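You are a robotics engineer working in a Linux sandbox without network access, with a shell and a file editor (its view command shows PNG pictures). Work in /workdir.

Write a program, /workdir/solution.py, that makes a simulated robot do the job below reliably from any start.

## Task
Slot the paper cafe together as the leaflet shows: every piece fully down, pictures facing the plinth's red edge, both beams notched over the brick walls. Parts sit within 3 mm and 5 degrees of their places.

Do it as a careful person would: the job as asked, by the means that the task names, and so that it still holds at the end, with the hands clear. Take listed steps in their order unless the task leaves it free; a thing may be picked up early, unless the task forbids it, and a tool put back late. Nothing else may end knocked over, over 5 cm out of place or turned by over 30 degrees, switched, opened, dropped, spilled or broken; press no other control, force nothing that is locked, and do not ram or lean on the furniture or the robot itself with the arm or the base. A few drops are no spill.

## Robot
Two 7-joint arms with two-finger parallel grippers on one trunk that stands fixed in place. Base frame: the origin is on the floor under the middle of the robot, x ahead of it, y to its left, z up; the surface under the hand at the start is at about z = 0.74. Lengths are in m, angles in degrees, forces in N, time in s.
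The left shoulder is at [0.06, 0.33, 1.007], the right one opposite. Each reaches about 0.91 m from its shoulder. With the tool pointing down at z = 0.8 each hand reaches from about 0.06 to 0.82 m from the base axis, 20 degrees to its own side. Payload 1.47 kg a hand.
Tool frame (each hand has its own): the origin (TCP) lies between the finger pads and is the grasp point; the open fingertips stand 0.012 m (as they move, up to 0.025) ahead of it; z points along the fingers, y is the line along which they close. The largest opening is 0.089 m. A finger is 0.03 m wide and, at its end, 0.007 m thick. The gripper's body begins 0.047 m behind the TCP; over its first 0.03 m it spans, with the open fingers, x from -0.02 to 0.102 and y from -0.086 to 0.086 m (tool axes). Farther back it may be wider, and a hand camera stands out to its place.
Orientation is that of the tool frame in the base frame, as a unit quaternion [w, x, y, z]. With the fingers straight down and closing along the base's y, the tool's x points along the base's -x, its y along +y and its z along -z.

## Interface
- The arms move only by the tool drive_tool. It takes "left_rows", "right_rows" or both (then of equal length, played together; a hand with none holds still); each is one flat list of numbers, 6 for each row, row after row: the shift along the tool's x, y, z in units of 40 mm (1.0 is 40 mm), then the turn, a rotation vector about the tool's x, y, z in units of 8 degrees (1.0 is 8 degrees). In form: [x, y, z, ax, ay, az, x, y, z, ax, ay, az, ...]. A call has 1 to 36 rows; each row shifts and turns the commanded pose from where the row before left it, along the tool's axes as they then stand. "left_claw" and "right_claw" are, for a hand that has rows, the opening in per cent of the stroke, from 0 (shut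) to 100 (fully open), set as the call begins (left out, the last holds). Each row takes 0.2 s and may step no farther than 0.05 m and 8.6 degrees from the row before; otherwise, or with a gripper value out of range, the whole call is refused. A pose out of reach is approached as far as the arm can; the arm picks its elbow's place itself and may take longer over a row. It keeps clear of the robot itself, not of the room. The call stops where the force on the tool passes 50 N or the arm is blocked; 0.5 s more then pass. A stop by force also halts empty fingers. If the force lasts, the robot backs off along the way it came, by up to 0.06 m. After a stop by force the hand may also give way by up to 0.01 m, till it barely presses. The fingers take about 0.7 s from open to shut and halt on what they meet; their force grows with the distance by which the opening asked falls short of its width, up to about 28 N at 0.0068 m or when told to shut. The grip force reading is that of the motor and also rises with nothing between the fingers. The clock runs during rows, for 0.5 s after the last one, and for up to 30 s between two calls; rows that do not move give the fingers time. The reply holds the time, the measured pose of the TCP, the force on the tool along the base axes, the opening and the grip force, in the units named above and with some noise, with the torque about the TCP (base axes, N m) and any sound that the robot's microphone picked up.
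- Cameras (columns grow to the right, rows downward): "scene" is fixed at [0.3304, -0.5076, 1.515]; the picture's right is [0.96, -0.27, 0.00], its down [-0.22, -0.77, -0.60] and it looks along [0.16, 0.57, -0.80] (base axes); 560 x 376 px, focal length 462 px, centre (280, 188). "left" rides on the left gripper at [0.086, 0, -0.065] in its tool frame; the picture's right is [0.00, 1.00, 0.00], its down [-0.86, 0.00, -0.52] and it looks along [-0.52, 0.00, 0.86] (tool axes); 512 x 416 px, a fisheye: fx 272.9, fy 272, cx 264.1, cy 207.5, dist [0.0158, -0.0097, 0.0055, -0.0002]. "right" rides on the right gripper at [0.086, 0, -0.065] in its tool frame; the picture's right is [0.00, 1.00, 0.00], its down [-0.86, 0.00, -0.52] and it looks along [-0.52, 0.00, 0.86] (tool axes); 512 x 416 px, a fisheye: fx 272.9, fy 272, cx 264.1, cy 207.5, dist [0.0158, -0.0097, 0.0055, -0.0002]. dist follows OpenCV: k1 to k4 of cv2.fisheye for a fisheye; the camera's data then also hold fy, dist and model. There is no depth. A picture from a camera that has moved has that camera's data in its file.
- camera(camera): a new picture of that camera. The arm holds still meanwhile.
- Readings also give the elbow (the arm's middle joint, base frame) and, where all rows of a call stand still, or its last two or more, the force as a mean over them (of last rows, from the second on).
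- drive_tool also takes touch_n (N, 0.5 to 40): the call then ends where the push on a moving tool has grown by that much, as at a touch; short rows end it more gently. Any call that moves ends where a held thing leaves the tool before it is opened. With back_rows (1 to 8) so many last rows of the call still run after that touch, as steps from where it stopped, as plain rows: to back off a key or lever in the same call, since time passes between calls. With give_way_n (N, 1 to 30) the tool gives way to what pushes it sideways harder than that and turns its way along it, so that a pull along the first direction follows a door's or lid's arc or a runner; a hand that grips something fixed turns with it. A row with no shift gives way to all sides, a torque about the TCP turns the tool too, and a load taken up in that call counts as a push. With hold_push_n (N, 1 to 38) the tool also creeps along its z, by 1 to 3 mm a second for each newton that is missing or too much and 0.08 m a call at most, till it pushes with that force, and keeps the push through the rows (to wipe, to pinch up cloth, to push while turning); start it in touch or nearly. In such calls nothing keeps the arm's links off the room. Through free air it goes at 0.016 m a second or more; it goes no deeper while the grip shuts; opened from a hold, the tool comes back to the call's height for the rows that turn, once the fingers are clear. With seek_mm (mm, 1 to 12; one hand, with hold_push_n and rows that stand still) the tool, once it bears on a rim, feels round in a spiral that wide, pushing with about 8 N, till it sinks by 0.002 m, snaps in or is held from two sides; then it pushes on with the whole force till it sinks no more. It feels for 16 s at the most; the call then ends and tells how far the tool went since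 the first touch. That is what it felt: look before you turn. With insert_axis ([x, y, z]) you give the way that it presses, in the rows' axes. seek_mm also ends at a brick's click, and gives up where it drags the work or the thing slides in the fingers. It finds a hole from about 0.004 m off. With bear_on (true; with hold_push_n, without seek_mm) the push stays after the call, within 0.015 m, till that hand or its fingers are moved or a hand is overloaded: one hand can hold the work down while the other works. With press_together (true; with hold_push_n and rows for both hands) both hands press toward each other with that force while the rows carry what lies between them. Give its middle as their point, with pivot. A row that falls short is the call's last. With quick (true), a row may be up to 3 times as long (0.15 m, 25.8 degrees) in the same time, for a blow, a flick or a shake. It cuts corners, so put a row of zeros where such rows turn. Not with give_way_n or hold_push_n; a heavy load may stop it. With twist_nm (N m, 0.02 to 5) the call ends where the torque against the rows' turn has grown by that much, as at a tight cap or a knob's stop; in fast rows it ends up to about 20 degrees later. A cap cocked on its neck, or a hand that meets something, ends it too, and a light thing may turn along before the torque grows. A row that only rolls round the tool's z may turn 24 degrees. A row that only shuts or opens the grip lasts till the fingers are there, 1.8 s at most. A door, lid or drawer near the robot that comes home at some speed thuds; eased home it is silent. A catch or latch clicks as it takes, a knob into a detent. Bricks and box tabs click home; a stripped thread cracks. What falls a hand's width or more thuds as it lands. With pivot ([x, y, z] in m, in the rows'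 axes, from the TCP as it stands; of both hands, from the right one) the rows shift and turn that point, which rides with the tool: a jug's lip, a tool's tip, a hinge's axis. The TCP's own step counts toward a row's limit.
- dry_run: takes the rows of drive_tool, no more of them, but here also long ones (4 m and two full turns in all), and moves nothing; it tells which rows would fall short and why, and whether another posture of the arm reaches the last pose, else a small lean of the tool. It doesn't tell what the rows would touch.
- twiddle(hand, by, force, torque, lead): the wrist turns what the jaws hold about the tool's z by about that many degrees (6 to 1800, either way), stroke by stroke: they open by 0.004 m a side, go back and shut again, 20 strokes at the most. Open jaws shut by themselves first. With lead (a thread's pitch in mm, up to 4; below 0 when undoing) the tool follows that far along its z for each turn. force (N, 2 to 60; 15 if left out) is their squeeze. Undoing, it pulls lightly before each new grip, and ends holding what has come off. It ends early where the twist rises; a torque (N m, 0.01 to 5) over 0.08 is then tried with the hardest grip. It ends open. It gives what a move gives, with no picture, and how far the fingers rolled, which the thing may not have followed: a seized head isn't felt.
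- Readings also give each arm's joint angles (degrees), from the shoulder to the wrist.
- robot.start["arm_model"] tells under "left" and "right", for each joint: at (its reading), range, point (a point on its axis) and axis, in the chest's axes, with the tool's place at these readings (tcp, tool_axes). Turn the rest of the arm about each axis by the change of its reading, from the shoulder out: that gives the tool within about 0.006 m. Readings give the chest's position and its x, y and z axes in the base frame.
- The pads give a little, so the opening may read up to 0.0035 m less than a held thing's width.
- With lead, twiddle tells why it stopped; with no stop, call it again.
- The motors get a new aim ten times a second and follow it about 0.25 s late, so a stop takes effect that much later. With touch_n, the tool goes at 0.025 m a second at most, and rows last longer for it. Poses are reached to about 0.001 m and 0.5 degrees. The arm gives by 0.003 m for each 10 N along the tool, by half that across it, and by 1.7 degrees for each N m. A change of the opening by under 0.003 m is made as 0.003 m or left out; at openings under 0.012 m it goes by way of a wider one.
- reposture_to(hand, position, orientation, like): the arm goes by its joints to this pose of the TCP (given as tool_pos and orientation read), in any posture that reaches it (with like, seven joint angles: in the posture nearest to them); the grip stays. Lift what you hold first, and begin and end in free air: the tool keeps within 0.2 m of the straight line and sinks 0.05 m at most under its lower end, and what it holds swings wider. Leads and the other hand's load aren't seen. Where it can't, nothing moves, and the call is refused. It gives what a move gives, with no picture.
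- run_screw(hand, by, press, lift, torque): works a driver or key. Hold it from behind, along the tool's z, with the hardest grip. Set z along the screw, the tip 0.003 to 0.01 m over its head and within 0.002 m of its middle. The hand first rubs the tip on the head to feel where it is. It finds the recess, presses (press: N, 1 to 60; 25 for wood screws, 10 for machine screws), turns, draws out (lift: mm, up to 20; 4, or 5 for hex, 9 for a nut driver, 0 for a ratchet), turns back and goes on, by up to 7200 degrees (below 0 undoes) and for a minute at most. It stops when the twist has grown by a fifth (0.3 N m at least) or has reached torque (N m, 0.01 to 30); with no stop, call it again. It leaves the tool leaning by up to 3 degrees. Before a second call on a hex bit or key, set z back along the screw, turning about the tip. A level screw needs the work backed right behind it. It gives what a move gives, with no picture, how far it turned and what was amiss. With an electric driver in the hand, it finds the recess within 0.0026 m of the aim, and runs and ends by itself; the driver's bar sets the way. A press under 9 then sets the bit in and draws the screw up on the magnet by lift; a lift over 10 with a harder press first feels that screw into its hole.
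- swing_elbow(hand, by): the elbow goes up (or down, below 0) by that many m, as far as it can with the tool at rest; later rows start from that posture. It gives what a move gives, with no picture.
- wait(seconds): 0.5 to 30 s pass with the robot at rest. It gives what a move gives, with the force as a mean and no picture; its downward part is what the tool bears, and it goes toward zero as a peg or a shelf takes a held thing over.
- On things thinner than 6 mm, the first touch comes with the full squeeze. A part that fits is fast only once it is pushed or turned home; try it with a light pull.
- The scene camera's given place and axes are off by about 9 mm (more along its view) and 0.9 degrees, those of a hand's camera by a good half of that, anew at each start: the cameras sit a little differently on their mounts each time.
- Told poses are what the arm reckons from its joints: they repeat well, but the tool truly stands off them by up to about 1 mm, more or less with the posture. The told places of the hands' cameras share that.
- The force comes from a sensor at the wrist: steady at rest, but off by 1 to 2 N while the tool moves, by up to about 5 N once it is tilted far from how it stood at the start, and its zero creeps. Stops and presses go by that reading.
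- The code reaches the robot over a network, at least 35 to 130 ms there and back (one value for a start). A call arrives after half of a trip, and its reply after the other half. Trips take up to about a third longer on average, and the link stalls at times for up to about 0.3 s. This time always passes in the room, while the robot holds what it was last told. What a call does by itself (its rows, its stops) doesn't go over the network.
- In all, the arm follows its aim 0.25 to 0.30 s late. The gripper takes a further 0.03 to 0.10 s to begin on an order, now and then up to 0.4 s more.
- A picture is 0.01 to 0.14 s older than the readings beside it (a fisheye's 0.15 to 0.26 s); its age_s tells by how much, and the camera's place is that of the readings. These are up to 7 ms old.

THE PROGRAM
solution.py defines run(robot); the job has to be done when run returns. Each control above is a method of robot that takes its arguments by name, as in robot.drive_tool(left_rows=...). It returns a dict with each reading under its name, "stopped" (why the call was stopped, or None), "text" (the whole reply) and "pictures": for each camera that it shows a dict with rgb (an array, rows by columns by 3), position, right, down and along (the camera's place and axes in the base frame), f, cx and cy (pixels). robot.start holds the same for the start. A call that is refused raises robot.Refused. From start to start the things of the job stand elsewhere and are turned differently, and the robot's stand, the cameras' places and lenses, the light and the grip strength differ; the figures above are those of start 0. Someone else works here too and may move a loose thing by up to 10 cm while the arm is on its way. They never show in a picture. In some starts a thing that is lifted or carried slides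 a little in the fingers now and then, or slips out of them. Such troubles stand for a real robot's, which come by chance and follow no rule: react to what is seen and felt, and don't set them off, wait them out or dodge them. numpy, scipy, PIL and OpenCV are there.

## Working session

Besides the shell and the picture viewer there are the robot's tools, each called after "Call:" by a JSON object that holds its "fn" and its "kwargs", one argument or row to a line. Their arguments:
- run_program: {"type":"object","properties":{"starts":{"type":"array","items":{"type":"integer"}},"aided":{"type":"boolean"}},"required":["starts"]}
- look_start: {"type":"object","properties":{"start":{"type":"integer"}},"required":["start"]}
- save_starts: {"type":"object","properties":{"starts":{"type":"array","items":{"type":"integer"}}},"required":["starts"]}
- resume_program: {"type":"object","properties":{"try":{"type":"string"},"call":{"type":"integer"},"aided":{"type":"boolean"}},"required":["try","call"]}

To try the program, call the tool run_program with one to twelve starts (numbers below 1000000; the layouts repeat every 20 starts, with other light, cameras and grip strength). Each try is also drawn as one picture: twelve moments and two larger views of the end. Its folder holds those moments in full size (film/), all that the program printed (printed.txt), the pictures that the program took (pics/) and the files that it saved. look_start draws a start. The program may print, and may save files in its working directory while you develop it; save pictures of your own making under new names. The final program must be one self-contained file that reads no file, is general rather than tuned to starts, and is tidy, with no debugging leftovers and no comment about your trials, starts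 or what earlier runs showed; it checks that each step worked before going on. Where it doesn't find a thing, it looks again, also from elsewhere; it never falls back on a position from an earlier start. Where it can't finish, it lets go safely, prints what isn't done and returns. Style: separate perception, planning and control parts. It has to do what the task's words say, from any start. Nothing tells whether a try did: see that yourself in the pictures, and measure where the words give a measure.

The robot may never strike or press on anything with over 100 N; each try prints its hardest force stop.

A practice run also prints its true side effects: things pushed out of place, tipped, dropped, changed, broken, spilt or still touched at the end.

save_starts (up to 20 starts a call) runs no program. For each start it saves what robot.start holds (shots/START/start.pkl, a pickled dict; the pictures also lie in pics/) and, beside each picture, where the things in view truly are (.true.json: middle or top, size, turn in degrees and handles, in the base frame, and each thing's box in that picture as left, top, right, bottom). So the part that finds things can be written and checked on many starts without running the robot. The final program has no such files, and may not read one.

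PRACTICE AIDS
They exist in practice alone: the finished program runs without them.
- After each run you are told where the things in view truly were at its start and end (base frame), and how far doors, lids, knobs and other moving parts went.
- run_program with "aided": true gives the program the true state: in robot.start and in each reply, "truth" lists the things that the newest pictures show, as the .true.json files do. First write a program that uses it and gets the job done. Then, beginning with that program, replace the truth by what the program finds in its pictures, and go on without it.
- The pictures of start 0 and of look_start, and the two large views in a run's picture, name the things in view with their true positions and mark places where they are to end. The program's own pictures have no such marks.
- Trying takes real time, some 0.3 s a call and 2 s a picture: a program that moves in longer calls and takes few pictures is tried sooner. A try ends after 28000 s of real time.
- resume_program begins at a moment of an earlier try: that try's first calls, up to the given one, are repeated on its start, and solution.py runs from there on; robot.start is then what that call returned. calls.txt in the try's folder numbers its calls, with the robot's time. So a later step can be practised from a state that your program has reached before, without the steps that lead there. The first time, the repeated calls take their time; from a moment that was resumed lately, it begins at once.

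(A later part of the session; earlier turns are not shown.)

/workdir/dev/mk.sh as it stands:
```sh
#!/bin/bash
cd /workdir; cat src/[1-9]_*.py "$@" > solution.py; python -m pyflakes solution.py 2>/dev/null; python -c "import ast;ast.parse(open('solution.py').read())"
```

```bash
cd /workdir; cat src/6_*
```

```text
# ---------------------------------------------------------------------------------------------
# The job
# ---------------------------------------------------------------------------------------------

ATTEMPTS, FRONT = 30, unit(np.array([-1, 0, 0.85]))
PLINTH_PLAY, CAMERA_PLAY = np.array([2, 2, 1, 0.2, 0.2, 0.3]), np.array([8, 8, 8, 1.5, 1.5, 1.5])
CALIBRATION_POSES = [  # x, y, z, yaw and pitch of the left tool; the right one's are their mirror image
    (-70, 90, 130, 10, -20), (10, 0, 150, 25, 0), (-90, 10, 120, 85, 0), (20, 20, 120, 95, 0),
    (-20, 60, 100, 110, 22), (-30, -20, 120, 135, -18), (-30, 90, 130, 170, 0), (-10, 0, 120, 200, 15)]


def face_sides(art, pose):
    """Directions to look at a piece from: before its print, somewhat from above and from the robot's side."""
    normals = [pose[:3, 2], -pose[:3, 2]] if art.both_sides else [pose[:3, 2]]
    return unit(np.array(normals) + (-0.25, 0, 0.7))


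class Builder:
    def __init__(self, robot):
        self.robot, self.scene = robot, Scene()
        self.planner, self.kit_swatch = Planner(self.scene), kit_swatch(self.scene.kit)
        readings = dict(robot.start)
        self.arms = left, right = Arm(robot, 'left', readings), Arm(robot, 'right', readings)
        left.other, right.other = right, left

    # Getting about

    def travel(self, arm, goal, gap=None):
        """Takes a free way to a goal. Fingers open widely only once they are there."""
        on_the_way = arm.gap if gap is None or gap > arm.gap + 8 else gap
        for way in itertools.islice(self.planner.routes(arm, goal, on_the_way), 5):
            if arm.can_follow(way):
                try:
                    arm.drive(way, 30 if arm.held else 45, gap if on_the_way == gap else None)
                except Shortfall:
                    return False
                if gap not in (None, on_the_way):
                    arm.set_gap(gap)
                return True
        return False

    def go(self, arm, goal, gap=None):
        if not self.travel(arm, goal, gap):
            self.park(arm)
            if not self.travel(arm, goal, gap):
                raise Setback(f'the {arm.name} arm finds no free way')

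    def park(self, arm, make_room=True):
        """Takes an arm home, and unwinds it if its joints have drifted."""
        if apart(arm.pose, arm.home)[0] > 20 and not self.travel(arm, arm.home):
            if make_room:
                self.park(arm.other, False)
            if not self.travel(arm, arm.home):
                arm.rise()
                arm.unfold()
        if arm.wound_up():
            arm.unfold()

    # Looking

    def look(self, arm, sought=None):
        """A picture, set against the scene without the sought piece. It also keeps track of the plinth."""
        view = arm.view()
        kit = fit_plinth(view, np.eye(4), PLINTH_PLAY, 3)
        if kit is not None:
            view.pose, arm.kit = inv(kit) @ view.pose, arm.kit @ nudge(six_of(kit) * (1, 1, 1, 0, 0, 1))
        view.hands = [solid for each in self.arms for solid in moved(each.pose, hand_solids(each.gap), 1.5)]
        view.expect(self.scene.drawn(sought))
        return view

    def aim_camera(self, arm, sought, points, faces, distance, gap=FULL_GAP, near=None, earlier=()):
        """Moves the camera to where it sees the points well."""
        cameras, gap = [view.pose[:3, 3] for view in earlier], None if arm.held else gap
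        for _ in range(2):
            for goal in self.planner.viewpoints(arm, points, faces, distance, gap or arm.gap, near, cameras, sought):
                if sum(apart(goal, arm.pose)) < 0.1 and arm.gap > (gap or 0) - 3 or self.travel(arm, goal, gap):
                    return
            self.park(arm, False)
        raise Setback(f'the {arm.name} camera finds no place to look from')

    def observe(self, arm, sought, *where, **options):
        self.aim_camera(arm, sought, *where, **options)
        view = self.look(arm, sought)
        if view.misfit > 0.15:
            self.relocate(arm)
        return view

    def relocate(self, arm):
        """Looks at the whole board from high over the red edge, in case it has been moved."""
        views, points = [], vector(*combinations((-110, -60, 0), (-180, -60, 0, 60, 180)), 1)
        while len(views) < 3:
            self.aim_camera(arm, None, points, [FRONT], (300, 380), earlier=views)
            views.append(arm.view())
            rough = find_kit(self.kit_swatch, views, np.eye(4), 130, 25)
            kit = fit_plinth(views[-1], level(rough.pose), 2 * PLINTH_PLAY, 5)
            if kit is not None and rough.sure(0):
                if apart(kit, np.eye(4))[0] < 3:
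                    return
                for each in self.arms:
                    each.kit = each.kit @ level(kit)
                raise Setback('the board has been moved')

    def observe_piece(self, arm, piece, pose, nearest=150, **options):
        nearest = max(nearest, 1.2 * piece.art.width)
        faces = options.pop('faces', face_sides(piece.art, pose))
        points = carry(pose, piece.art.rough.points[::2])
        if piece is arm.other.held:
            points = points[distance_to(moved(arm.other.pose, hand_solids(0), 2), points) > 0]
        else:
            points = points[np.argsort(points[:, 2])[len(points) // 3:]]
        return self.observe(arm, piece, points, faces, (nearest, nearest + 100), **options)

    def locate_kit(self):
        """Finds the kit roughly, in the first pictures or else from other lookouts."""
        def pictures():
            yield from self.robot.start['pictures'].values()
            yield self.robot.camera(camera='scene')['pictures']['scene']
            for arm, ahead in itertools.product(self.arms, (0, 150)):
                arm.drive([shift(ahead, -arm.side * 200, 30) @ arm.home @ spin(y=-15, z=arm.side * 25)])
                yield self.robot.camera(camera=arm.name)['pictures'][arm.name]
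                arm.drive([arm.home])

        table = frame((500, 0, 740 - TABLE_TOP))
        for picture in pictures():
            found = find_kit(self.kit_swatch, [View(picture)], table, 260, 180)
            if found.sure(0):
                for arm in self.arms:
                    arm.kit = found.pose
                return
        raise Setback('the plinth is nowhere to be seen')

    def calibrate(self, arm):
        """Learns from views of the plinth how the camera sits on the hand, and where the kit is."""
        sightings, told = [], arm.mount
        for number, (x, y, z, yaw, pitch) in enumerate(2 * CALIBRATION_POSES):
            if number >= len(CALIBRATION_POSES) and len(sightings) >= 7:
                break
            goal = frame((x, arm.side * y, z + 30 * (number // len(CALIBRATION_POSES))), (0, 0, arm.side * yaw)) @ spin(y=pitch) @ DOWN
            if not self.travel(arm, within_reach(arm.shoulder, goal), RELEASE_GAP):
                continue
            view = arm.view()
            rough = find_kit(self.kit_swatch, [view], np.eye(4), *((8, 1) if sightings else (130, 25)))
            kit = fit_plinth(view, rough.pose, CAMERA_PLAY, 5)
            if kit is not None and rough.sure(0):
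                view.pose = inv(kit) @ view.pose
                sightings.append((arm.measured(), inv(view.pose)))
                arm.mount, arm.kit = calibrate(told, arm.kit @ level(kit), sightings)
        if len(sightings) < 5:
            raise Setback(f'the {arm.name} camera does not see the plinth well enough')

    def survey(self):
        """Finds the pieces in the rails, and any others wherever they are."""
        for arm in self.arms:
            self.park(arm.other)
            self.calibrate(arm)
            arm.other.kit = arm.other.kit if arm.side < 0 else arm.kit
        views = []
        while len(views) < 8 and self.scene.missing():
            for arm in self.arms[::-1]:
                self.park(arm.other)
                for ahead in (True, False):
                    rails = [(x, y, half) for x, y, half in RAILS if y * arm.side >= 0 and (x > 0) == ahead]
                    points = np.array([(x, y + along, 10) for x, y, half in rails for along in np.linspace(-half, half, 9)])
                    views.append(self.observe(arm, None, points, [FRONT], (220, 300), earlier=views[:-3]))
            self.identify(views)
        for piece in self.scene.missing():
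            self.attempt(self.search, piece)
        self.scene.unsurveyed = []

    def identify(self, views):
        """Tells which piece stands where in the rails, the largest first."""
        for piece in sorted(self.scene.missing(), key=lambda piece: -len(piece.art.points)):
            found = find_in_rails(piece.art, views, moved(np.eye(4), self.scene.piece_solids(), 2))
            if found.sure():
                piece.pose = found.pose
        left, right = self.brick_walls()
        if left.pose is not None and right.pose is not None and left.pose[1, 3] < right.pose[1, 3]:
            left.pose, right.pose = right.pose, left.pose

    def brick_walls(self):
        return [piece for piece in self.scene.pieces if 'brick' in piece.name]

    def under_beam(self, piece):
        """Whether a piece is a wall that cannot be lifted without pulling a beam off."""
        beams = [each for each in self.scene.pieces if not each.art.tab and each.near_seat(each.pose, 20, 20)]
        return bool(beams) and piece in self.brick_walls() and piece.near_seat(piece.pose, 15, 15)

    def search(self, piece):
        """Looks for a piece that may lie anyhow: where it was last known, then all over the board."""
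        known, last = self.scene.unsurveyed, piece.middle(piece.last_pose) * (1, 1, 0)
        patches = sorted(vector(*combinations((-70, 100), (-250, 0, 250)), 0), key=lambda patch: norm(patch - last))
        keep_out = box((-110, 110), (-110, 110), (0, min(max(piece.art.width, piece.art.height), 125)))
        try:
            for around in (last, *patches):
                self.scene.unsurveyed = known + moved(frame(around), [keep_out])
                self.search_patch(piece, around, -0.05 if around is last else 0.05)
                if piece.pose is not None:
                    return
        finally:
            self.scene.unsurveyed = known
        piece.attempts += ATTEMPTS // 3
        raise Setback('it is nowhere to be seen')

    def search_patch(self, piece, around, least_gain):
        """Looks at a patch from all sides, then closely at what may be the piece or another one that is missing."""
        arm, views = min(self.free_arms(), key=lambda arm: norm(arm.shoulder - around)), []
        self.park(arm.other)
        for size, nearest, sides in ((30, 180, [FRONT]), *3 * [(70, 230, unit(COMPASS + 0.85 * UP))]):
            area = around + vector(*combinations((-size, 0, size), (-size, 0, size)), 10)
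            views.append(self.observe(arm, piece, area, sides, (nearest, nearest + 80), earlier=views))
        self.recheck(views, around)
        while piece.pose is None:
            hint = self.find(piece, views, around, 130, piece.last_pose)
            if hint.gain < least_gain:
                return
            faces, wide = unit(np.array([hint.pose[:3, 2], -hint.pose[:3, 2]]) + 0.5 * UP), len(views)
            for _ in range(2):
                views.append(self.observe_piece(arm, piece, hint.pose, faces=faces, earlier=views[wide:]))
            rivals = [each for each in self.scene.missing() if each.art is not piece.art and each is not arm.other.held]
            sightings = {each: self.find(each, views, piece.middle(hint.pose), 60, hint.pose)
                         for each in (piece, *rivals)}
            best = max(sightings, key=lambda each: sightings[each].gain)
            if not sightings[best].sure(0.6):
                return
            best.pose = sightings[best].pose

    def find(self, piece, views, around, radius, hint):
        """Sights a piece at rest in any pose, in those parts of some views where its background is known."""
        for view in views:
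            view.expect(self.scene.drawn())
            view.depth *= view.familiar
        slots = [each.slot for each in self.scene.pieces if each.art.tab]
        return find_anywhere(piece.art, views, moved(np.eye(4), self.scene.solids(), -0.3), slots, around, radius, hint)

    def recheck(self, views, around):
        """Gives up the poses of those pieces near a place that the views show to be gone."""
        for piece in self.scene.others(None):
            if norm(piece.middle(piece.pose)[:2] - around[:2]) < 150:
                for view in views:
                    view.expect(self.scene.drawn(piece))
                found = find_near(piece.art, views, piece.pose, (3, 0, 1, 2 * LEAN, 0, 0))
                if found.cover > 0.25 and found.likeness < 0.3:
                    piece.lose(piece.pose)

    def measure_grip(self, arm, near=None):
        """Has the other camera see how the piece lies in the hand: it may have slid down."""
        piece, pose, pinched = arm.held, arm.load, arm.width > 2 * THICKNESS
        own = self.look(arm)
        faces = face_sides(piece.art, pose) if near is None else np.array([pose[:3, 2], -pose[:3, 2]])
        pads = frame((arm.grip @ shift(z=fingertip(arm.width) - 5))[:3, 3] * (1, 1, 0))
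        down, views = across(-UP, pose[:3, 2]), [own] if pinched else []
        doubt = np.array((6, 6, 3, 8, 8, 8) if pinched else (4, 4, 0, 0, 0, 6))
        for widened in (1, 1, 1, 3, 3):
            guesses = frame(np.arange(0, 1 if pinched else 30, 4)[:, None] * down) @ arm.load
            views.append(self.observe_piece(arm.other, piece, guesses[len(guesses) // 4], 170, faces=faces, near=near,
                                            earlier=views[pinched:][-2:]))
            found = find_near(piece.art, views, guesses, widened * doubt, pads, 4)
            if found.sure(0.05, max(0.6 - 0.07 * len(views), 0.39)):
                arm.grip = inv(found.pose) @ arm.pose
                return
        self.set_down(arm)
        raise Setback('it cannot be made out in the hand')

    @staticmethod
    def check(piece, views):
        """Sights a piece at its seat: fully down, unless the pictures fit clearly better otherwise."""
        seat = piece.nearest_seat()
        down = find_near(piece.art, views, seat, (1 if piece.art.tab else 6, 0, 0, LEAN, 0, 0))
        free = find_near(piece.art, views, [down.pose, seat @ shift(y=4)], (2, 3, 0, LEAN, 0, 4), slack=2)
        return down if down.gain > free.gain - 0.04 * free.cover else free

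    def examine(self, piece, observer):
        """Sees how a piece stands in its seat. Anything amiss is seen from two sides before it is believed."""
        seat, views = piece.nearest_seat(), []
        while len(views) < 3:
            views.append(self.observe_piece(observer, piece, seat, 170, earlier=views))
            found = self.check(piece, views)
            if found.sure(0.06, 0.66 - 0.08 * len(views)):
                piece.pose = found.pose
                if len(views) > 1 or piece.seated():
                    return
        piece.lose(seat)
        raise Setback('it is not in its seat')

    # Handling

    def free_arms(self):
        return [arm for arm in self.arms if not arm.held]

    def choose_grasp(self, piece, arms):
        """A piece that can't be grasped where it lies, or keeps being missed there, is slid along first."""
        choice = self.planner.grasp(arms, piece) if len(piece.failed_grasps) < 3 else None
        if choice:
            return choice
        pose, plan, piece.failed_grasps = piece.pose, self.planner.drag(arms, piece), []
        try:
            if plan:
                arm, first, last = plan
                self.park(arm.other)
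                self.go(arm, shift(z=HOVER) @ first, 0)
                arm.drag(first, last)
                pose = last @ inv(first) @ pose
        finally:
            piece.lose(pose)
        raise Setback('it had to be slid along' if plan else 'no hand can get at it')

    def look_before_taking(self, arm, piece, grasp):
        """Makes sure that a piece still stands in its rail, and sees exactly where."""
        place, views = piece.upright(), []
        while len(views) < 2:
            views.append(self.observe_piece(arm, piece, place, 130, gap=grasp.gap, earlier=views,
                                            near=approach(place @ grasp.tool, grasp)[0]))
            found = find_near(piece.art, views, place, (12, 0, 3, LEAN, 0, 0))
            if found.sure():
                piece.pose = found.pose
                return
        piece.lose(place)
        raise Setback('it is no longer where it stood')

    def take(self, piece):
        """Closes a hand on a piece, and returns that arm."""
        arm, grasp = self.choose_grasp(piece, self.free_arms())
        self.park(arm.other)
        if piece.in_rail():
            self.look_before_taking(arm, piece, grasp)
            arm, grasp = self.choose_grasp(piece, [arm])
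        pose, tool, upright = piece.pose, piece.pose @ grasp.tool, piece.upright() @ grasp.tool
        before = approach(tool, grasp)[0]
        piece.failed_grasps.append(tool)
        if not self.travel(arm, before, grasp.gap):
            self.go(arm, before @ shift(z=-STANDOFF / 2), grasp.gap)
            arm.drive([before], 10)
        piece.lose(pose)
        if arm.close_in(tool, grasp):
            if apart(tool, upright)[1] > 0.5 and not grasp.pitch:
                arm.drive([upright @ inv(tool) @ arm.pose], 5)
            if arm.close_on(piece, grasp.grip, grasp.width):
                return arm
        arm.set_gap(grasp.gap)
        arm.step_by(-(grasp.bite + 15) * tool[:3, 2], 10)
        raise Setback('the fingers missed it')

    def fetch(self, piece):
        arm = self.take(piece)
        arm.drive(list(shift(z=np.array([TAB_DEPTH + 2, LIFT])) @ inv(arm.kit) @ arm.aim), (5, 10))
        piece.failed_grasps.clear()

    def reseat(self, piece):
        """Brings a piece home that rides high or askew in its seat."""
        seat, arm = piece.nearest_seat(), self.take(piece)
        arm.lower(seat, [shift(y=max((inv(seat) @ arm.load)[1, 3], 1)), shift(y=-4)], 1.3, 7)
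        piece.failed_grasps.clear()
        self.let_go(arm, seat)

    def let_go(self, arm, seat):
        """Releases a seated piece, and has the other camera see how it stands."""
        piece = arm.held
        piece.pose = seat
        arm.release(RELEASE_GAP)
        arm.step_by((0, 0, TAB_DEPTH + HOVER), 15)
        self.examine(piece, arm if arm.other.held else arm.other)

    def place(self, arm, seat):
        """Carries the held piece over its seat, sees how it hangs, and puts it in."""
        piece, hover = arm.held, shift(z=arm.held.depth + HOVER) @ seat
        tops = None if piece.art.tab else self.wall_tops(arm.other, seat)
        if apart(hover, arm.load)[0] > 30:
            self.park(arm.other)
        self.go(arm, hover @ arm.grip)
        self.measure_grip(arm)
        if not (arm.insert(seat) if piece.art.tab else arm.straddle(seat, tops)):
            arm.step_by((0, 0, (hover - arm.load)[2, 3]), 10)
            raise Setback('it does not go in')
        self.let_go(arm, seat)

    def wall_tops(self, observer, seat):
        """Sees how far the brick walls' tops stand off along a beam's seat, beginning at the beam's right end."""
        tops = []
        for wall in sorted(self.brick_walls(), key=lambda wall: -(inv(seat) @ wall.seat)[0, 3]):
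            self.examine(wall, observer)
            top = shift(y=wall.art.height - NOTCH_DEPTH)
            tops.append((wall.pose @ top - wall.nearest_seat() @ top)[:3, 3] @ seat[:3, 0])
        return tops

    def hand_over(self, giver):
        """Passes a piece to the other hand, which takes it in a way that can seat it."""
        taker, piece = giver.other, giver.held
        self.park(taker)
        for gives, takes in itertools.islice(self.planner.meetings(giver, taker), 15):
            if taker.can_follow([takes @ shift(z=-STANDOFF), takes]) and self.travel(giver, gives):
                break
        else:
            self.set_down(giver)
            raise Setback('the hands cannot meet')
        self.measure_grip(giver, near=takes @ shift(z=-STANDOFF))
        pose, grasps = giver.load, self.planner.takeovers(taker, piece, giver.grip, giver.gap)
        cost = grasps.cost + strain(taker.shoulder, pose @ grasps.tool) + apart(takes, pose @ grasps.tool)[1] / 40
        for i in np.argsort(cost)[:min(np.isfinite(cost).sum(), 6)]:
            grasp = pick_out(grasps, i)
            if self.travel(taker, pose @ grasp.tool @ shift(z=-STANDOFF), GRASP_GAP + 6):
                break
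        else:
            raise Setback('the other hand cannot get at it')
        before = taker.pose
        taker.drive([approach(pose @ grasp.tool, grasp)[0]], 15)
        if not (taker.close_in(pose @ grasp.tool, grasp) and taker.close_on(piece, grasp.grip, THICKNESS)):
            taker.drive([before], 10, GRASP_GAP + 6)
            raise Setback('the other hand missed it')
        giver.release(min(giver.gap + 12, FULL_GAP))
        giver.step_by(-STANDOFF * giver.pose[:3, 2], 15)

    def set_down(self, arm):
        """Lowers the held piece onto a free part of the board until it touches, and lets go."""
        for _ in range(2):
            goals = resting_places(arm)
            free = self.planner.room(arm, goals, hand_solids(arm.gap + 12) + load_solids(arm)).min(-1) > 0
            if any(self.travel(arm, goal) for goal in goals[free & np.isfinite(strain(arm.shoulder, goals))]):
                break
            self.park(arm)
        arm.step_by((0, 0, TABLE_TOP - arm.pose[2, 3]), 4, touch=4, pressing=True)
        arm.held.lose(arm.load)
        arm.release(min(arm.gap + 12, FULL_GAP))
        arm.step_by((0, 0, 80), 20)

    # The order of work

    def advance(self, piece):
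        """Takes the next step that brings a piece towards its seat."""
        holder = next((arm for arm in self.arms if arm.held is piece), None)
        if holder:
            (cost,), (seat,) = self.planner.seating(holder, piece, holder.grip[None], -1.5)
            if np.isfinite(cost):
                self.place(holder, seat)
            else:
                self.hand_over(holder)
        elif piece.pose is None:
            self.search(piece)
        elif piece.in_slot() or self.under_beam(piece):
            self.reseat(piece)
        else:
            self.fetch(piece)

    def attempt(self, step, piece):
        piece.attempts += 1
        try:
            step(piece)
        except (Setback, self.robot.Refused) as reason:
            print(f'{piece.name}: {reason}')

    def needs_work(self, piece):
        borne = piece.art.tab or all(wall.seated() for wall in self.brick_walls())
        return borne and not piece.seated() and piece.attempts < ATTEMPTS

    def inspect(self, pieces):
        """Looks pieces over once more, in case later steps have disturbed them."""
        views, points = [], vector(*combinations((-50, 10, 60), (-70, 0, 70), (20, 90)))
        for arm in self.arms:
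            self.park(arm.other)
            views.append(self.observe(arm, None, points, [unit(np.array([-1, 0.35 * arm.side, 0.6]))], (230, 300)))
        for piece in list(filter(Piece.seated, pieces)):
            for view in views:
                view.expect(self.scene.drawn(piece))
            found = self.check(piece, views)
            if found.cover > 0.15 and (found.likeness < 0.35 or not piece.near_seat(found.pose, 2.2, 4.5)):
                self.attempt(partial(self.examine, observer=arm), piece)

    def assemble(self, pieces):
        while piece := next(filter(self.needs_work, pieces), None):
            self.attempt(self.advance, piece)
            for arm in self.arms:
                if arm.held and arm.held.attempts >= ATTEMPTS:
                    self.set_down(arm)

    def prepare(self):
        for arm in sorted(self.arms, key=lambda arm: arm.read('joint angles')[6]):
            arm.unfold()
        self.locate_kit()
        self.survey()

    def build(self):
        """The inside is finished and checked first, as the brick walls and the beams shut it in."""
        self.prepare()
        first_wall = self.scene.pieces.index(self.brick_walls()[0])
        for pieces in (self.scene.pieces[:first_wall], self.scene.pieces[first_wall:]):
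            self.assemble(pieces)
            self.inspect(pieces)
            self.assemble(pieces)

    def finish(self):
        """Empties the hands, takes them clear and tells what is left undone."""
        for arm in self.arms:
            try:
                if arm.held:
                    self.set_down(arm)
                self.park(arm)
            except (Setback, self.robot.Refused) as reason:
                print(f'The {arm.name} hand may not be clear: {reason}')
        undone = [piece.name for piece in self.scene.pieces if not piece.near_seat(piece.pose, 3, 5)]
        print('Not in place: ' + ', '.join(undone) if undone else 'The cafe is built.')


def run(robot):
    builder = Builder(robot)
    try:
        builder.build()
    except (Setback, robot.Refused) as reason:
        print(f'Cannot go on: {reason}')
    builder.finish()
```

```bash
cd /workdir; cat dev/sim.py dev/sv.py dev/tail.py dev/ed.py
```

```text
"""Offline bench: my own model of the kit and two floating grippers, driven by the program's own control code."""
from lib import *
import whole as W, mujoco
def convex_parts(art):
    c = cv2.findContours(art.mask, cv2.RETR_EXTERNAL, cv2.CHAIN_APPROX_NONE)[0][0]
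    P = cv2.approxPolyDP(c, 1.3, True)[:, 0] / art.SCALE - (art.width / 2, 0)
    cr = lambda a, b, c: (b[0]-a[0])*(c[1]-a[1]) - (b[1]-a[1])*(c[0]-a[0])
    if sum(cr((0, 0), P[i-1], P[i]) for i in range(len(P))) < 0: P = P[::-1]
    idx, T = list(range(len(P))), []
    while len(idx) > 3:
        ears = []
        for k in range(len(idx)):
            a, b, c = idx[k-2], idx[k-1], idx[k]
            if cr(P[a], P[b], P[c]) > 1e-6 and not any(min(cr(P[a], P[b], P[m]), cr(P[b], P[c], P[m]), cr(P[c], P[a], P[m])) > -1e-6 for m in idx if m not in (a, b, c)):
                ears.append((norm(P[a]-P[c]), a, b, c))
        _, a, b, c = min(ears); T.append({a, b, c}); idx.remove(b)
    T.append(set(idx))
    convex = lambda s: all(cr(P[s[i-2]], P[s[i-1]], P[s[i]]) > -3 for i in range(len(s)))
    while (pair := next(((a, b) for a, b in itertools.combinations(T, 2) if len(a & b) == 2 and convex(sorted(a | b))), None)):
        T = [t for t in T if t not in pair] + [pair[0] | pair[1]]
    return [P[sorted(t)] for t in T if cv2.contourArea(np.float32(P[sorted(t)])) > 1]
PARTS = {}
def S(v): return ' '.join(f'{x:.6f}' for x in np.ravel(v))
def Q(T): return np.roll(Rotation.from_matrix(T[:3, :3]).as_quat(), 1)
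def at(T): return f'pos="{S(T[:3,3]/1000)}" quat="{S(Q(T))}"'
def bx(s, extra=''): return f'<geom type="box" size="{S(s.half/1000)}" {at(s.pose)} {extra}/>'
def T_of(p, q): return frame(np.array(p) * 1000, Rotation.from_quat(np.roll(q, -1)).as_rotvec(degrees=True))
class Refused(Exception): pass
class Bench:
    Refused = Refused
    def __init__(s, scene, piece, kit, mu_pad=1.0, mu=0.5):
        s.kit, s.scene, s.piece = kit, scene, piece
        assets, geoms = '', {}
        for n, p in enumerate(scene.pieces):
            parts = PARTS.setdefault(p.name, None) or PARTS.__setitem__(p.name, convex_parts(p.art)) or PARTS[p.name]
            for k, poly in enumerate(parts):
                assets += f'<mesh name="m{n}_{k}" vertex="{S(np.r_[vector(*poly.T, -1.5), vector(*poly.T, 1.5)]/1000)}"/>'
            geoms[p.name] = ''.join(f'<geom type="mesh" mesh="m{n}_{k}" density="700"/>' for k in range(len(parts)))
        board = ''.join(bx(x, 'density="150"') for x in scene.kit if x.half[2] > 0.6)
        fixed = ''.join(f'<body name="{p.name}" {at(p.pose)}>{geoms[p.name]}</body>' for p in scene.others(piece))
        hands = eq = act = ''
        for n in ('left', 'right'):
            H = hand_solids(0); fingers = ''; ct = 'contype="2" conaffinity="1"' if n == 'left' else 'contype="4" conaffinity="3"'
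            for side, parts in ((1, H[0:5]), (-1, H[5:10])):
                parts = [Solid(x.pose, np.minimum(x.half, (15, 99, 99))) for x in parts]
                parts = [Solid(x.pose @ shift(i * 7.5, 0, j * x.half[2] / 2), x.half * (0.5, 1, 0.5)) for x in parts[:2] for i in (1, -1) for j in (1, -1)] + parts[2:]
                g = ''.join(bx(x, f'{ct} mass="0.01" friction="{mu_pad} 0.005 0.0001" priority="1"') for x in parts)
                fingers += f'<body name="{n}{side}" gravcomp="1"><joint name="{n}y{side}" type="slide" axis="0 {side} 0" armature="0.3" damping="60"/><joint name="{n}z{side}" type="slide" axis="0 0 1" armature="1" damping="600"/>{g}</body>'
                act += f'<position joint="{n}y{side}" kp="8000" forcerange="-28 28"/><position joint="{n}z{side}" kp="100000"/>'
            palm = ''.join(bx(x, f'{ct} mass="0"') for x in PALM)
            hands += f'<body name="{n}m" mocap="true"/><body name="{n}" gravcomp="1"><freejoint/><inertial pos="0 0 0" mass="2" diaginertia="0.013 0.013 0.013"/>{palm}{fingers}</body>'
            eq += f'<weld body1="{n}m" body2="{n}" solref="0.02 1" solimp="0.5 0.5 0.001"/><joint joint1="{n}y1" joint2="{n}y-1" solref="0.004 1" solimp="0.99 0.999 0.001"/>'
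        xml = f'''<mujoco><option timestep="0.001" integrator="implicitfast" cone="elliptic" impratio="20"><flag multiccd="enable"/></option>
        <default><geom solref="0.004 1" solimp="0.995 0.999 0.0003" friction="{mu} 0.005 0.0001"/></default><asset>{assets}</asset><worldbody>
        <geom type="plane" size="1 1 1" pos="0 0 {TABLE_TOP/1000}"/>{hands}
        <body name="board"><joint type="slide" axis="1 0 0" frictionloss="2.5"/><joint type="slide" axis="0 1 0" frictionloss="2.5"/><joint axis="0 0 1" frictionloss="0.5"/><body pos="0 0 0.00005">{board}{fixed}</body></body>
        <body name="piece"><freejoint name="piece"/>{geoms[piece.name]}</body></worldbody><equality>{eq}</equality><actuator>{act}</actuator>
        <contact>{"".join(f'<exclude body1="world" body2="{p.name}"/>' for p in scene.others(piece))}</contact></mujoco>'''
        s.m = mujoco.MjModel.from_xml_string(xml); s.d = mujoco.MjData(s.m)
        s.aim, s.claw, s.ramp, s.log, s.knock, s.film = {}, {}, {}, [], 0, []
        s.fixed = {s.m.body(p.name).id for p in scene.others(piece)}
        for n, side in (('left', 1), ('right', -1)):
            s.claw[n] = s.ramp[n] = 12
            s.put(n, inv(kit) @ frame((310, 370 * side, 1037), (0, 0, 30 * side)) @ DOWN)
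    def put(s, n, T):
        a = s.m.jnt_qposadr[s.m.body(n).jntadr[0]]; s.d.qpos[a:a+7] = np.r_[T[:3, 3] / 1000, Q(T)]; s.aim[n] = T; s.command(n, T); mujoco.mj_forward(s.m, s.d)
    def place(s, T, v=(0, 0, 0), w=(0, 0, 0)):
        j = s.d.joint('piece'); j.qpos[:] = np.r_[T[:3, 3] / 1000, Q(T)]; j.qvel[:] = np.r_[np.array(v) / 1000, w]; mujoco.mj_forward(s.m, s.d)
    def steady(s):
        a, b = s.m.joint('piece').dofadr[0], s.m.body('piece'); s.m.dof_armature[a:a+3] = 0.02; s.m.dof_armature[a+3:a+6] = 1e-5
        s.m.body_invweight0[b.id] = 1 / (b.mass[0] + 0.02), 1 / (b.inertia.mean() + 1e-5)
    def command(s, n, T):
        k = n == 'right'; s.d.mocap_pos[int(k)] = T[:3, 3] / 1000; s.d.mocap_quat[int(k)] = Q(T)
    def body(s, n): b = s.d.body(n); return T_of(b.xpos, b.xquat)
    def gap(s, n): return 1000 * (s.d.joint(n + 'y1').qpos[0] + s.d.joint(n + 'y-1').qpos[0])
    def force(s, n): k = 7 * (n == 'right'); return s.d.efc_force[k:k+3].copy()
    def tick(s):
        for k, n in enumerate(('left', 'right')):
            g = s.gap(n); s.ramp[n] += np.clip(s.claw[n] - s.ramp[n], -1.27, 1.27)
            z = (fingertip(np.clip(g, 0, 89)) - fingertip(0)) / 1000
            s.d.ctrl[4*k:4*k+4] = max(s.ramp[n], -7 if g > 1 else 0) / 2000, z, max(s.ramp[n], -7 if g > 1 else 0) / 2000, z
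        mujoco.mj_step(s.m, s.d, 10)
    def idle(s, t):
        for _ in range(int(t * 100)): s.tick()
    def readings(s):
        r = {'chest position': [0, 0, 1.007], 'stopped': None, 'text': '', 't': s.d.time}
        for n in ('left', 'right'):
            T = s.kit @ s.body(n)
            r.update({n + '_tool_pos': T[:3, 3] / 1000, n + '_orientation': Q(T), n + '_finger_gap': max(s.gap(n), 0) / 1000, n + '_force': s.force(n), n + '_joint angles': POSTURE})
        return r
    def dry_run(s, **k): return dict(text='')
    def reposture_to(s, hand, position, orientation, like):
        s.put(hand, inv(s.kit) @ T_of(position, orientation)); s.idle(0.3); return s.readings()
    def drive_tool(s, touch_n=None, hold_push_n=None, **k):
        n = 'left' if 'left_rows' in k else 'right'; rows = np.reshape(k[n + '_rows'], (-1, 6)) * (40, 40, 40, 8, 8, 8)
        if n + '_claw' in k: s.claw[n] = k[n + '_claw'] * 0.89 if k[n + '_claw'] else -7
        held = lambda: s.claw[n] < s.gap(n) - 1 and s.ramp[n] < s.gap(n) - 3
        was, f0, stopped, F, peak = held() and s.gap(n) > 1.5, s.force(n), None, s.force(n), 0
        for i, row in enumerate(rows):
            ticks = max(20, int(norm(row[:3]) / 0.25)) if touch_n else 20
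            if not row.any() and n + '_claw' in k: ticks = 30
            step = nudge(row / ticks); A = s.aim[n]; path = A @ nudge(np.linspace(0, row, ticks + 1)[1:]); creep = 0
            qs = np.roll(Rotation.from_matrix(path[:, :3, :3]).as_quat(), 1, -1)
            for T, q in zip(path, qs):
                if hold_push_n: creep += 0.02 * np.clip(hold_push_n + F @ T[:3, 2], -8, 8); T = T.copy(); T[:3, 3] += creep * T[:3, 2]
                s.aim[n] = T; s.d.mocap_pos[int(n == 'right')] = T[:3, 3] / 1000; s.d.mocap_quat[int(n == 'right')] = q
                s.tick(); F = 0.8 * F + 0.2 * s.force(n); peak = max(peak, norm(F))
                if norm(F) > 50: stopped = 'force'
                elif touch_n and row.any() and norm(F - f0) > touch_n + 0.5: stopped = 'as much as was asked'
                elif was and s.claw[n] < 0 and s.gap(n) < 1: stopped = 'the held thing left the tool'
                if stopped: break
            for c in s.d.contact:
                b = set(s.m.geom_bodyid[c.geom])
                if b & s.fixed and s.m.body('piece').id not in b: s.knock = max(s.knock, norm(F))
            if stopped: break
        if stopped:
            s.aim[n] = s.body(n); s.command(n, s.aim[n])
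        s.idle(0.4); r = s.readings(); r['stopped'] = stopped
        s.film.append((s.body('piece'), s.body('left'), s.gap('left'), s.body('right'), s.gap('right'), n, stopped, peak))
        return r
class Done(Exception): pass
NOISE = np.array([0.6, 0.6, 0.4, 0.7, 0.7, 1.0])
class Blind(Builder):
    def __init__(b, bench, rng):
        b.robot, b.scene, b.rng, b.story = bench, bench.scene, rng, []
        b.planner = PLANNER; b.planner.scene = b.scene; r = bench.readings(); b.arms = []
        for n in ('left', 'right'):
            a = Arm.__new__(Arm); a.robot, a.name, a.readings, a.side = bench, n, r, 1 if n == 'left' else -1
            a.held, a.grip, a.width, a.kit, a.chest = None, None, 0, bench.kit.copy(), shift(z=1007); a.take_bearings(); b.arms.append(a)
        b.arms[0].other, b.arms[1].other = b.arms[::-1]
    def seen(b, p, k=1): return b.robot.body('piece') @ p.art.centre @ nudge(b.rng.normal(size=6) * NOISE * k) @ inv(p.art.centre)
    def search(b, p):
        for a in b.free_arms(): b.park(a)
        b.robot.idle(1.5); board = b.robot.body('board')
        if apart(board, np.eye(4))[0] > 3: b.story.append('BOARD %.0f' % apart(board, np.eye(4))[0]); raise Done('board')
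        p.pose = b.seen(p)
        if (abs(p.middle(p.pose)[:2]) > (260, 420)).any(): raise Done('away')
    def look_before_taking(b, arm, p, g): p.pose = b.seen(p, 0.3)
    def measure_grip(b, arm, near=None): arm.grip = inv(b.seen(arm.held, 1 if arm.width > 6 else 0.3)) @ arm.pose
    def place(b, arm, seat):
        p = arm.held; b.park(arm.other); b.go(arm, shift(z=p.depth + HOVER) @ seat @ arm.grip); b.measure_grip(arm)
        if np.isfinite(b.planner.seating(arm, p, arm.grip[None], -1.5)[0][0]): raise Done('ok')
    def reseat(b, p): raise Done('ok')
    def choose_grasp(b, p, arms):
        a, g = Builder.choose_grasp(b, p, arms); b.story.append(describe(g)); b.last = g; return a, g
    def hand_over(b, giver): b.story.append('HO'); Builder.hand_over(b, giver)
    def attempt(b, step, p):
        p.attempts += 1
        try: step(p)
        except Setback as e: b.story.append('!' + str(e).replace('the ', '')[-22:])
def describe(g): return (f'pinch{g.width:.0f}/{g.gap:.0f}' if g.width > 3 else 'face') + f' b{g.bite:.0f}' + (f' p{g.pitch:.0f}' if g.pitch else f' l{np.degrees(np.arccos(min(abs(g.tool[2, 2]), 1))):.0f}' if g.width > 3 else '')
SC = Scene(); SC.unsurveyed = []; PLANNER = Planner(SC)
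def setup(seed, which=None):
    rng = np.random.default_rng(seed); k = seed % 14 if which is None else which
    for n, p in enumerate(SC.pieces): p.pose, p.attempts, p.failed_grasps = (p.seat if n < k else true_rail(p)), 1, []
    p = SC.pieces[k]; kit = shift(rng.choice([420, 470, 520, 570]), rng.choice([-140, -90, -40, 10, 60]), 767)
    bench = Bench(SC, p, kit, rng.uniform(0.8, 1.3), rng.uniform(0.35, 0.7))
    a, z = shift(z=LIFT) @ p.pose, shift(z=p.depth + HOVER) @ p.seat
    up = max(a[2, 3], z[2, 3]) + 10; solids = p.art.solids
    sag = [x for part in (0, 0.5, 1) for x in moved(shift(y=-SAG * part), solids)]
    for rise in (0, 15, 35, 60, 90):
        for lane in (0, -20, 20, -45, 45):
            h = max(a[2, 3], z[2, 3]) + rise; A, Z = a.copy(), z.copy(); A[2, 3] = Z[2, 3] = h
            B = Z.copy(); B[0, 3] += lane; C = B.copy(); B[1, 3] = A[1, 3]
            way = [a, A, B, C, Z, z]; path = [a]
            for u, v in zip(way, way[1:]):
                d = six_of(inv(u) @ v); m = int(max(norm(d[:3]) / 6, norm(d[3:]) / 2))
                path += [frame(u[:3, 3] + (v - u)[:3, 3] * t) @ (u - np.pad(u[:3, 3:], ((0, 1), (3, 0)))) @ spin(*d[3:] * t) for t in np.arange(1, m + 1) / max(m, 1)]
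            if gaps(np.array(path), sag, SC.piece_solids(p)).min() > 3: break
        else: continue
        break
    i = rng.integers(len(path) + 3); i = max(i - 4, 0); v = (path[min(i + 1, len(path) - 1)] - path[i])[:3, 3] * 25 * (i > 0) * rng.uniform(0.3, 1)
    bench.place(shift(z=-min(rng.uniform(0, 25), 20)) @ path[i] @ nudge(rng.normal(size=6) * (0.5, 0, 0.5, 1, 1, 2)), v + (0, 0, -300), rng.normal(size=3) * (1.5, 1.5, 0.7))
    bench.idle(2.5); bench.steady(); p.lose(bench.body('piece'))
    return bench, p, rng
def trial(seed, which=None, limit=16):
    W.RANDOM.bit_generator.state = np.random.default_rng(seed).bit_generator.state
    bench, p, rng = setup(seed, which); b = Blind(bench, rng); T = bench.body('piece'); t = time.time(); end = 'FAIL'
    bench.first = T
    try:
        while p.attempts < limit: b.attempt(b.advance, p)
    except Done as e: end = str(e)
    line = f"{seed} {p.name[:9]} {p.middle(T).round().astype(int)} n{np.degrees(np.arccos(abs(T[2,2]))):.0f} {end} {'KNOCK%.0f ' % bench.knock if bench.knock > 1 else ''}a{p.attempts} " + ', '.join(f'{k}' + (f' x{n}' if (n := len(list(g))) > 1 else '') for k, g in itertools.groupby(b.story))
    return end, line, bench, b, time.time() - t
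def picture(bench, frame_, eye=(-1, 0.4, 0.9), size=300, span=130, middle=None):
    T, L, gl, R, gr = frame_[:5]; p = bench.piece; middle = p.middle(T) if middle is None else middle
    z = -unit(np.array(eye, float)); x = unit(np.cross(z, UP)); y = np.cross(z, x); u = np.linspace(-1, 1, size) * span / 2 / 600
    U, V = np.meshgrid(u, u); rays = unit(z + U.reshape(-1, 1) * x + V.reshape(-1, 1) * y)
    hands = [Solid(s.pose, s.half, (70, 70, 200)) for H, g in ((L, gl), (R, gr)) for s in moved(H, np.array(hand_solids(max(g, 0)) + [None], object)[[0, 1, 2, 5, 6, 7]])]
    solids = [Solid(TABLE.pose, TABLE.half, (200, 200, 200)), *bench.scene.drawn(p), *moved(T, [p.art.drawn]), *hands]
    _, c, f, _ = render(solids, middle - 600 * z, rays)
    return np.uint8(np.nan_to_num(c) * (0.75 + 0.2 * (f % 3))[:, None]).reshape(size, size, 3)
def job(a):
    try: end, line, _, _, t = trial(*a)
    except Exception:
        import traceback; return 'ERR', f'{a} ' + traceback.format_exc()[-400:], 0
    return end, line, t
if __name__ == '__main__':
    from multiprocessing import Pool
    seeds = eval(sys.argv[1]); out = open('/workdir/dev/sim.log', 'w'); ends = []
    for end, line, t in Pool(2).imap(job, [s if isinstance(s, tuple) else (s,) for s in seeds]):
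        print(line, f'[{t:.0f}s]', file=out, flush=True); ends.append(end)
    print({e: ends.count(e) for e in set(ends)})
"""sv.py seed[,which] [first] [eye]: film of one bench trial"""
from sim import *
a = eval(sys.argv[1]); end, line, bench, b, t = trial(*(a if isinstance(a, tuple) else (a,))); print(line)
first = int(sys.argv[2]) if len(sys.argv) > 2 else 0; eye = eval(sys.argv[3]) if len(sys.argv) > 3 else (-1, 0.4, 0.9)
F = bench.film[first:first + 12]; p = bench.piece
for i, f in enumerate(F): print(first + i, f[5], f[6], f'peak {f[7]:.1f} gaps {f[2]:.1f} {f[4]:.1f}', p.middle(f[0]).round(1), 'in tool', six_of(inv(f[1 if f[5] == 'left' else 3]) @ f[0] @ p.art.centre).round(0))
I = [picture(bench, f, eye, 250, max(130, p.art.width * 1.3)) for f in F]; I += [I[0] * 0] * (-len(I) % 6)
save('a', [I[i:i + 6] for i in range(0, len(I), 6)])


# ======================= development tail (never in the final file) =======================
import time, pickle, traceback, functools
np.set_printoptions(precision=1, suppress=True, linewidth=220)
DEV = dict(depth=0, t=0.0, calls=0, views=[], builder=None, truth=None, events=[])
def say(*a):
    print(f"{DEV['t']:6.1f} #{DEV['calls']:<4d}" + '  ' * DEV['depth'], *a)
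def brief(a):
    if isinstance(a, (Arm, Piece)): return a.name
    if isinstance(a, Sighting): return f'S({six_of(a.pose)} gain {a.gain:.2f} like {a.likeness:.2f} cover {a.cover:.2f})'
    if isinstance(a, Grasp) and np.ndim(a.gap) == 0: return f'G({six_of(a.tool)} gap {a.gap} w {a.width} bite {a.bite} pitch {a.pitch})'
    if isinstance(a, tuple): return '(' + ', '.join(map(brief, a)) + ')'
    if isinstance(a, (bool, np.bool_, str)): return str(a)
    if isinstance(a, (int, float, np.floating)): return f'{a:.1f}'
    return ''
def traced(cls, *names):
    for name in names:
        def wrap(f, name=name):
            @functools.wraps(f)
            def g(self, *a, **k):
                say('>', name, getattr(self, 'name', ''), *[s for s in map(brief, a) if s])
                DEV['depth'] += 1; c = time.process_time()
                try:
                    r = f(self, *a, **k)
                finally:
                    DEV['depth'] -= 1
                if brief(r): say('<', name, brief(r), f'cpu {time.process_time() - c:.1f}')
                return r
            return g
        setattr(cls, name, wrap(getattr(cls, name)))
class Spy:
    def __init__(self, robot):
        self.r, self.start, self.Refused = robot, robot.start, robot.Refused
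    def __getattr__(self, name):
        def call(**k):
            DEV['calls'] += 1
            if DEV['calls'] > DEV.get('limit', 1100): raise RuntimeError('too many calls')
            try:
                reply = getattr(self.r, name)(**k)
            except self.Refused as e:
                say('!! refused', name, e); raise
            DEV['t'] = reply.get('t', DEV['t'])
            if name == 'camera' and 'truth' in reply: DEV['truth'] = reply['truth']
            if name == 'dry_run' and 'fall short' in reply['text']: say('dry:', reply['text'][:200])
            if name == 'drive_tool':
                side = 'left' if 'left_rows' in k else 'right'
                arm = DEV['builder'].arms[side == 'right']
                if reply['stopped'] or 'touch_n' in k or 'sound' in reply or side + '_claw' in k and arm.held is None and k[side + '_claw'] == 0:
                    arm.readings.update(reply)
                    foot = six_of(inv(arm.held.seat) @ arm.load) if arm.held else ''
                    say('.', side, 'stop:', (reply['stopped'] or '-')[:70], 'F', np.array(reply[side + '_force']), f'gap {arm.gap:.1f}', foot, reply.get('sound', ''))
            return reply
        return call
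def truth_of(piece):
    things = DEV['truth']
    if not things: return ''
    things = things['things'] if isinstance(things, dict) else things
    key = piece.name.replace('left ', '').replace('right ', '')
    plinth = [t for t in things if 'plinth' in t['name']]
    if plinth: DEV['plinth'] = np.array(plinth[0]['centre']) * 1000 + (0, 0, 8)
    if 'plinth' not in DEV: return ''
    return ' | '.join(f"{np.array(t['centre']) * 1000 - DEV['plinth']} yaw {t['yaw']} tilt {t['tilt']}" for t in things if key in t['name'])
def told(piece, pose):
    c = (pose @ piece.art.centre)[:3, 3]
    say('=', piece.name, 'centre', c, 'yaw', f'{np.degrees(np.arctan2(pose[1, 0], pose[0, 0])):.1f}', 'tilt', f'{np.degrees(np.arccos(np.clip(pose[2, 1], -1, 1))):.1f}', ' TRUE', truth_of(piece))
def after(cls, name, hook):
    f = getattr(cls, name)
    def g(self, *a, **k):
        r = f(self, *a, **k); hook(self, r, *a, **k); return r
    setattr(cls, name, g)
def keep_view(self, view, arm, sought=None):
    DEV['views'].append(dict(call=DEV['calls'], arm=arm.name, rgb=np.uint8(view.rgb), focal=view.focal, centre=view.centre, dist=view.distortion, pose=view.pose,
        sought=sought and sought.name, pieces={p.name: p.pose for p in self.scene.pieces}, truth=DEV['truth'], plinth=DEV.get('plinth'),
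        arms=[dict(pose=a.pose, gap=a.gap, grip=a.grip, held=a.held and a.held.name, kit=a.kit, mount=a.mount) for a in self.arms]))
after(Builder, 'look', keep_view)
_fit = fit_plinth
def fit_plinth(*a):
    DEV['fit'] = _fit(*a); return DEV['fit']
after(Builder, 'look', lambda s, r, arm, *a: say('view', arm.name, 'plinth', None if DEV['fit'] is None else np.round(six_of(DEV['fit']), 1).tolist(), f'misfit {r.misfit:.2f}'))
_attempt = Builder.attempt
def _a(self, step, piece):
    DEV.setdefault('states', []).append(dict(call=DEV['calls'], pieces=[(p.pose, p.last_pose, p.attempts) for p in self.scene.pieces],
        arms=[dict(kit=a.kit, mount=a.mount, grip=a.grip, width=a.width, held=a.held and a.held.name, aim=a.aim, doubt=a.doubt) for a in self.arms],
        readings={k: v for k, v in self.arms[0].readings.items() if k.startswith(('left', 'right', 'chest'))}))
    return _attempt(self, step, piece)
Builder.attempt = _a
after(Builder, 'calibrate', lambda s, r, arm: say('kit', six_of(arm.kit), 'mount', six_of(arm.mount)))
after(Builder, 'survey', lambda s, r: [told(p, p.pose) for p in s.scene.pieces if p.pose is not None])
after(Builder, 'measure_grip', lambda s, r, arm, **k: (told(arm.held, arm.load), say('grip', six_of(arm.grip))))
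_check = Builder.check
def _c(p, v):
    r = _check(p, v); say('check', brief(r)); told(p, r.pose); return r
Builder.check = staticmethod(_c)
after(Builder, 'look_before_taking', lambda s, r, arm, p, g: told(p, p.pose))
after(Builder, 'search', lambda s, r, p: told(p, p.pose))
for name in ('near', 'in_rails', 'anywhere'):
    def _w(*a, f=globals()['find_' + name], name=name, **k):
        r = f(*a, **k); say(name, brief(r)); return r
    globals()['find_' + name] = _w
traced(Builder, 'locate_kit', 'calibrate', 'survey', 'search', 'measure_grip', 'choose_grasp', 'fetch', 'reseat', 'let_go', 'place', 'wall_tops', 'hand_over', 'set_down', 'relocate', 'inspect', 'finish')
after(Builder, 'wall_tops', lambda s, r, *a: say('tops', np.array(r)))
_drive = Arm.drive
def _d(self, waypoints, *a, **k):
    try: return _drive(self, waypoints, *a, **k)
    except Shortfall:
        say('SHORT', self.name, six_of(inv(waypoints[-1]) @ self.pose), 'goal', six_of(waypoints[-1]), self.read('joint angles').round(), self.readings['text'][:300].replace(chr(10), ' ')); raise
Arm.drive = _d
traced(Arm, 'feel_down', 'scoop_up', 'straddle', 'insert', 'unfold', 'rise')
after(Builder, 'park', lambda s, r, arm, *a: say('parked', arm.name, arm.read('joint angles').round()))
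def run(robot):
    spy = Spy(robot)
    if 'start' in DEV: spy.start = DEV['start']
    builder = DEV['builder'] = Builder(spy)
    try:
        try:
            builder.build()
        except (Setback, robot.Refused) as reason:
            print(f'Cannot go on: {reason}')
        builder.finish()
    except Exception:
        print(traceback.format_exc())
    pickle.dump(DEV['views'], open('views.pkl', 'wb')); pickle.dump(DEV.get('states'), open('states.pkl', 'wb'))
    print('cpu', time.process_time(), 'calls', DEV['calls'], 'attempts', [p.attempts for p in builder.scene.pieces])
def sub(path, old, new):
    path='/workdir/src/'+[f for f in __import__('os').listdir('/workdir/src') if f.startswith(str(path))][0] if isinstance(path,int) else path
    s=open(path).read()
    assert s.count(old)==1, (path, s.count(old), old)
    open(path,'w').write(s.replace(old,new))
def between(path, start, end, new):
    path='/workdir/src/'+[f for f in __import__('os').listdir('/workdir/src') if f.startswith(str(path))][0] if isinstance(path,int) else path
    s=open(path).read()
    assert s.count(start)==1, (path, s.count(start), start)
    a=s.index(start); b=s.index(end,a+1) if end else len(s)
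    open(path,'w').write(s[:a]+new+s[b:])
```

```bash
cd /workdir; dev/mk.sh; cat dev/lib.py | head -40; cd dev; export OMP_NUM_THREADS=1 OPENBLAS_NUM_THREADS=1; nproc; time timeout 550 python sim.py "range(14)"; cat sim.log
```

```text
import glob, pickle, time, sys
src=''.join(open(f).read() for f in sorted(glob.glob('/workdir/src/[1-9]_*.py')))
open('/workdir/dev/whole.py','w').write(src)
sys.path.insert(0,'/workdir/dev')
from whole import *
np.set_printoptions(precision=2, suppress=True, linewidth=200)
def mm(T): T=T.copy(); T[:3,3]*=1000; return T
def tool_of(r,arm):
    w,x,y,z=r[arm+'_orientation']; return frame(np.multiply(r[arm+'_tool_pos'],1000),Rotation.from_quat([x,y,z,w]).as_rotvec(degrees=True))
KEY={'espresso':'espresso machine','dresser':'dresser','plant':'pot plant','counter':'counter','bluechair':'blue chair','table':'round table','redchair':'red chair','flowers':'flower box','chalkboard':'chalkboard','striped':'striped wall','brickL':'left brick wall','brickR':'right brick wall','bunting':'bunting beam','awning':'awning beam'}
RAILAT={'espresso':(30,-175),'dresser':(30,-265),'counter':(30,255),'plant':(30,160),'bluechair':(-45,160),'table':(-45,290),'chalkboard':(-45,222),'redchair':(-45,-165),'flowers':(-45,-270),'striped':(127,0),'brickL':(120,222),'brickR':(120,-222),'bunting':(-110,222),'awning':(-110,-222)}
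def outline(img,view,art,pose,col=(0,255,0),k=1):
    cs,_=cv2.findContours(art.mask,cv2.RETR_EXTERNAL,cv2.CHAIN_APPROX_NONE)
    c=cs[0][::4,0]/art.SCALE-(art.width/2,0)
    z=1.5*np.sign((inv(pose)@view.pose)[2,3])
    uv=view.pixels(carry(inv(view.pose)@pose,vector(c[:,0],c[:,1],z)))
    cv2.polylines(img,[np.int32((uv+.5)*k*8)],True,col,1,cv2.LINE_AA,3)
def load_view(d):
    pic=dict(rgb=d['rgb'],f=d['focal'][0],fy=d['focal'][1],cx=d['centre'][0],cy=d['centre'][1],model='fisheye',dist=list(d['dist'][:4][::-1]),right=[1,0,0],down=[0,1,0],along=[0,0,1],position=[0,0,0])
    v=View(pic); v.pose=d['pose']; return v
def hands_of(d):
    return [s for a in d['arms'] for s in moved(a['pose'],hand_solids(a['gap']),1.5)]
def scene_of(d):
    sc=Scene()
    for p in sc.pieces: p.pose=d['pieces'][p.name]
    return sc
def named(sc,name): return next((p for p in sc.pieces if p.name==name),None)
def expected_view(d):
    v=load_view(d); sc=scene_of(d); v.hands=hands_of(d); v.expect(sc.drawn(named(sc,d['sought']))); return v,sc
def panel(v):
    nov=cv2.cvtColor(np.uint8(v.novelty*255),cv2.COLOR_GRAY2RGB); nov[v.depth==0]=(255,0,0)
    return np.uint8(v.rgb),nov
def save(name,rows):
    cv2.imwrite('/workdir/view/'+name+'.png',np.vstack([np.hstack(r) for r in rows])[:,:,::-1])
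def views_of(run): return pickle.load(open(glob.glob(f'/workdir/runs/{run}*/views.pkl')[0],'rb'))
def true_rail(p):
    key={v:k for k,v in KEY.items()}[p.name]; x,y=RAILAT[key]; return shift(x,y,BOARD_TOP)@STANDING
def unwarp(v,art,pose,k=4,pad=4):
    xs=np.arange(-art.width/2-pad,art.width/2+pad,1/k); ys=np.arange(art.height+pad,-pad,-1/k)
    z=1.5*np.sign((inv(pose)@v.pose)[2,3])
1
{'ok': 13, 'board': 1}
0 espresso  [  30 -175   20] n90 ok a4 face b37 x2 [2s]
1 dresser [ 82 -87   1] n6 ok a5 pinch53/65 b9 l20, HO [7s]
2 pot plant [ 9 90 33] n90 ok a4 face b25 [1s]
3 counter [23 60 27] n62 ok a4 face b13 p-15 [14s]
4 blue chai [-17 -65  12] n90 ok a5 face b13 p15, HO [8s]
5 round tab [  0 158 -15] n0 ok a5 pinch20/32 b1 l0, HO [5s]
6 red chair [-36   3  12] n90 ok a5 face b13 p-15, HO [7s]
7 flower bo [-80  -7  -2] n39 board a6 pinch39/51 b11 l40, HO, ! hand cannot get at it, HO, !hands cannot meet, BOARD 8 [3s]
8 chalkboar [-104   40  -15] n0 ok a5 pinch31/43 b1 l0, HO [7s]
9 striped w [69 -2 29] n52 ok a4 face b9 [2s]
10 left bric [ 61 276  -3] n0 ok a4 face b13 p48 [6s]
11 right bri [   0 -150   -1] n3 ok a7 pinch80/85 b1 l0, HO, !slipped out of fingers, face b6 p-48 [7s]
12 bunting b [-82 225 -15] n0 ok a5 pinch27/32 b1 l0, HO [12s]
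13 awning be [-38 -23  71] n88 ok a4 face b37 [3s]
real	0m46.087s
user	1m22.181s
sys	0m2.426s
```

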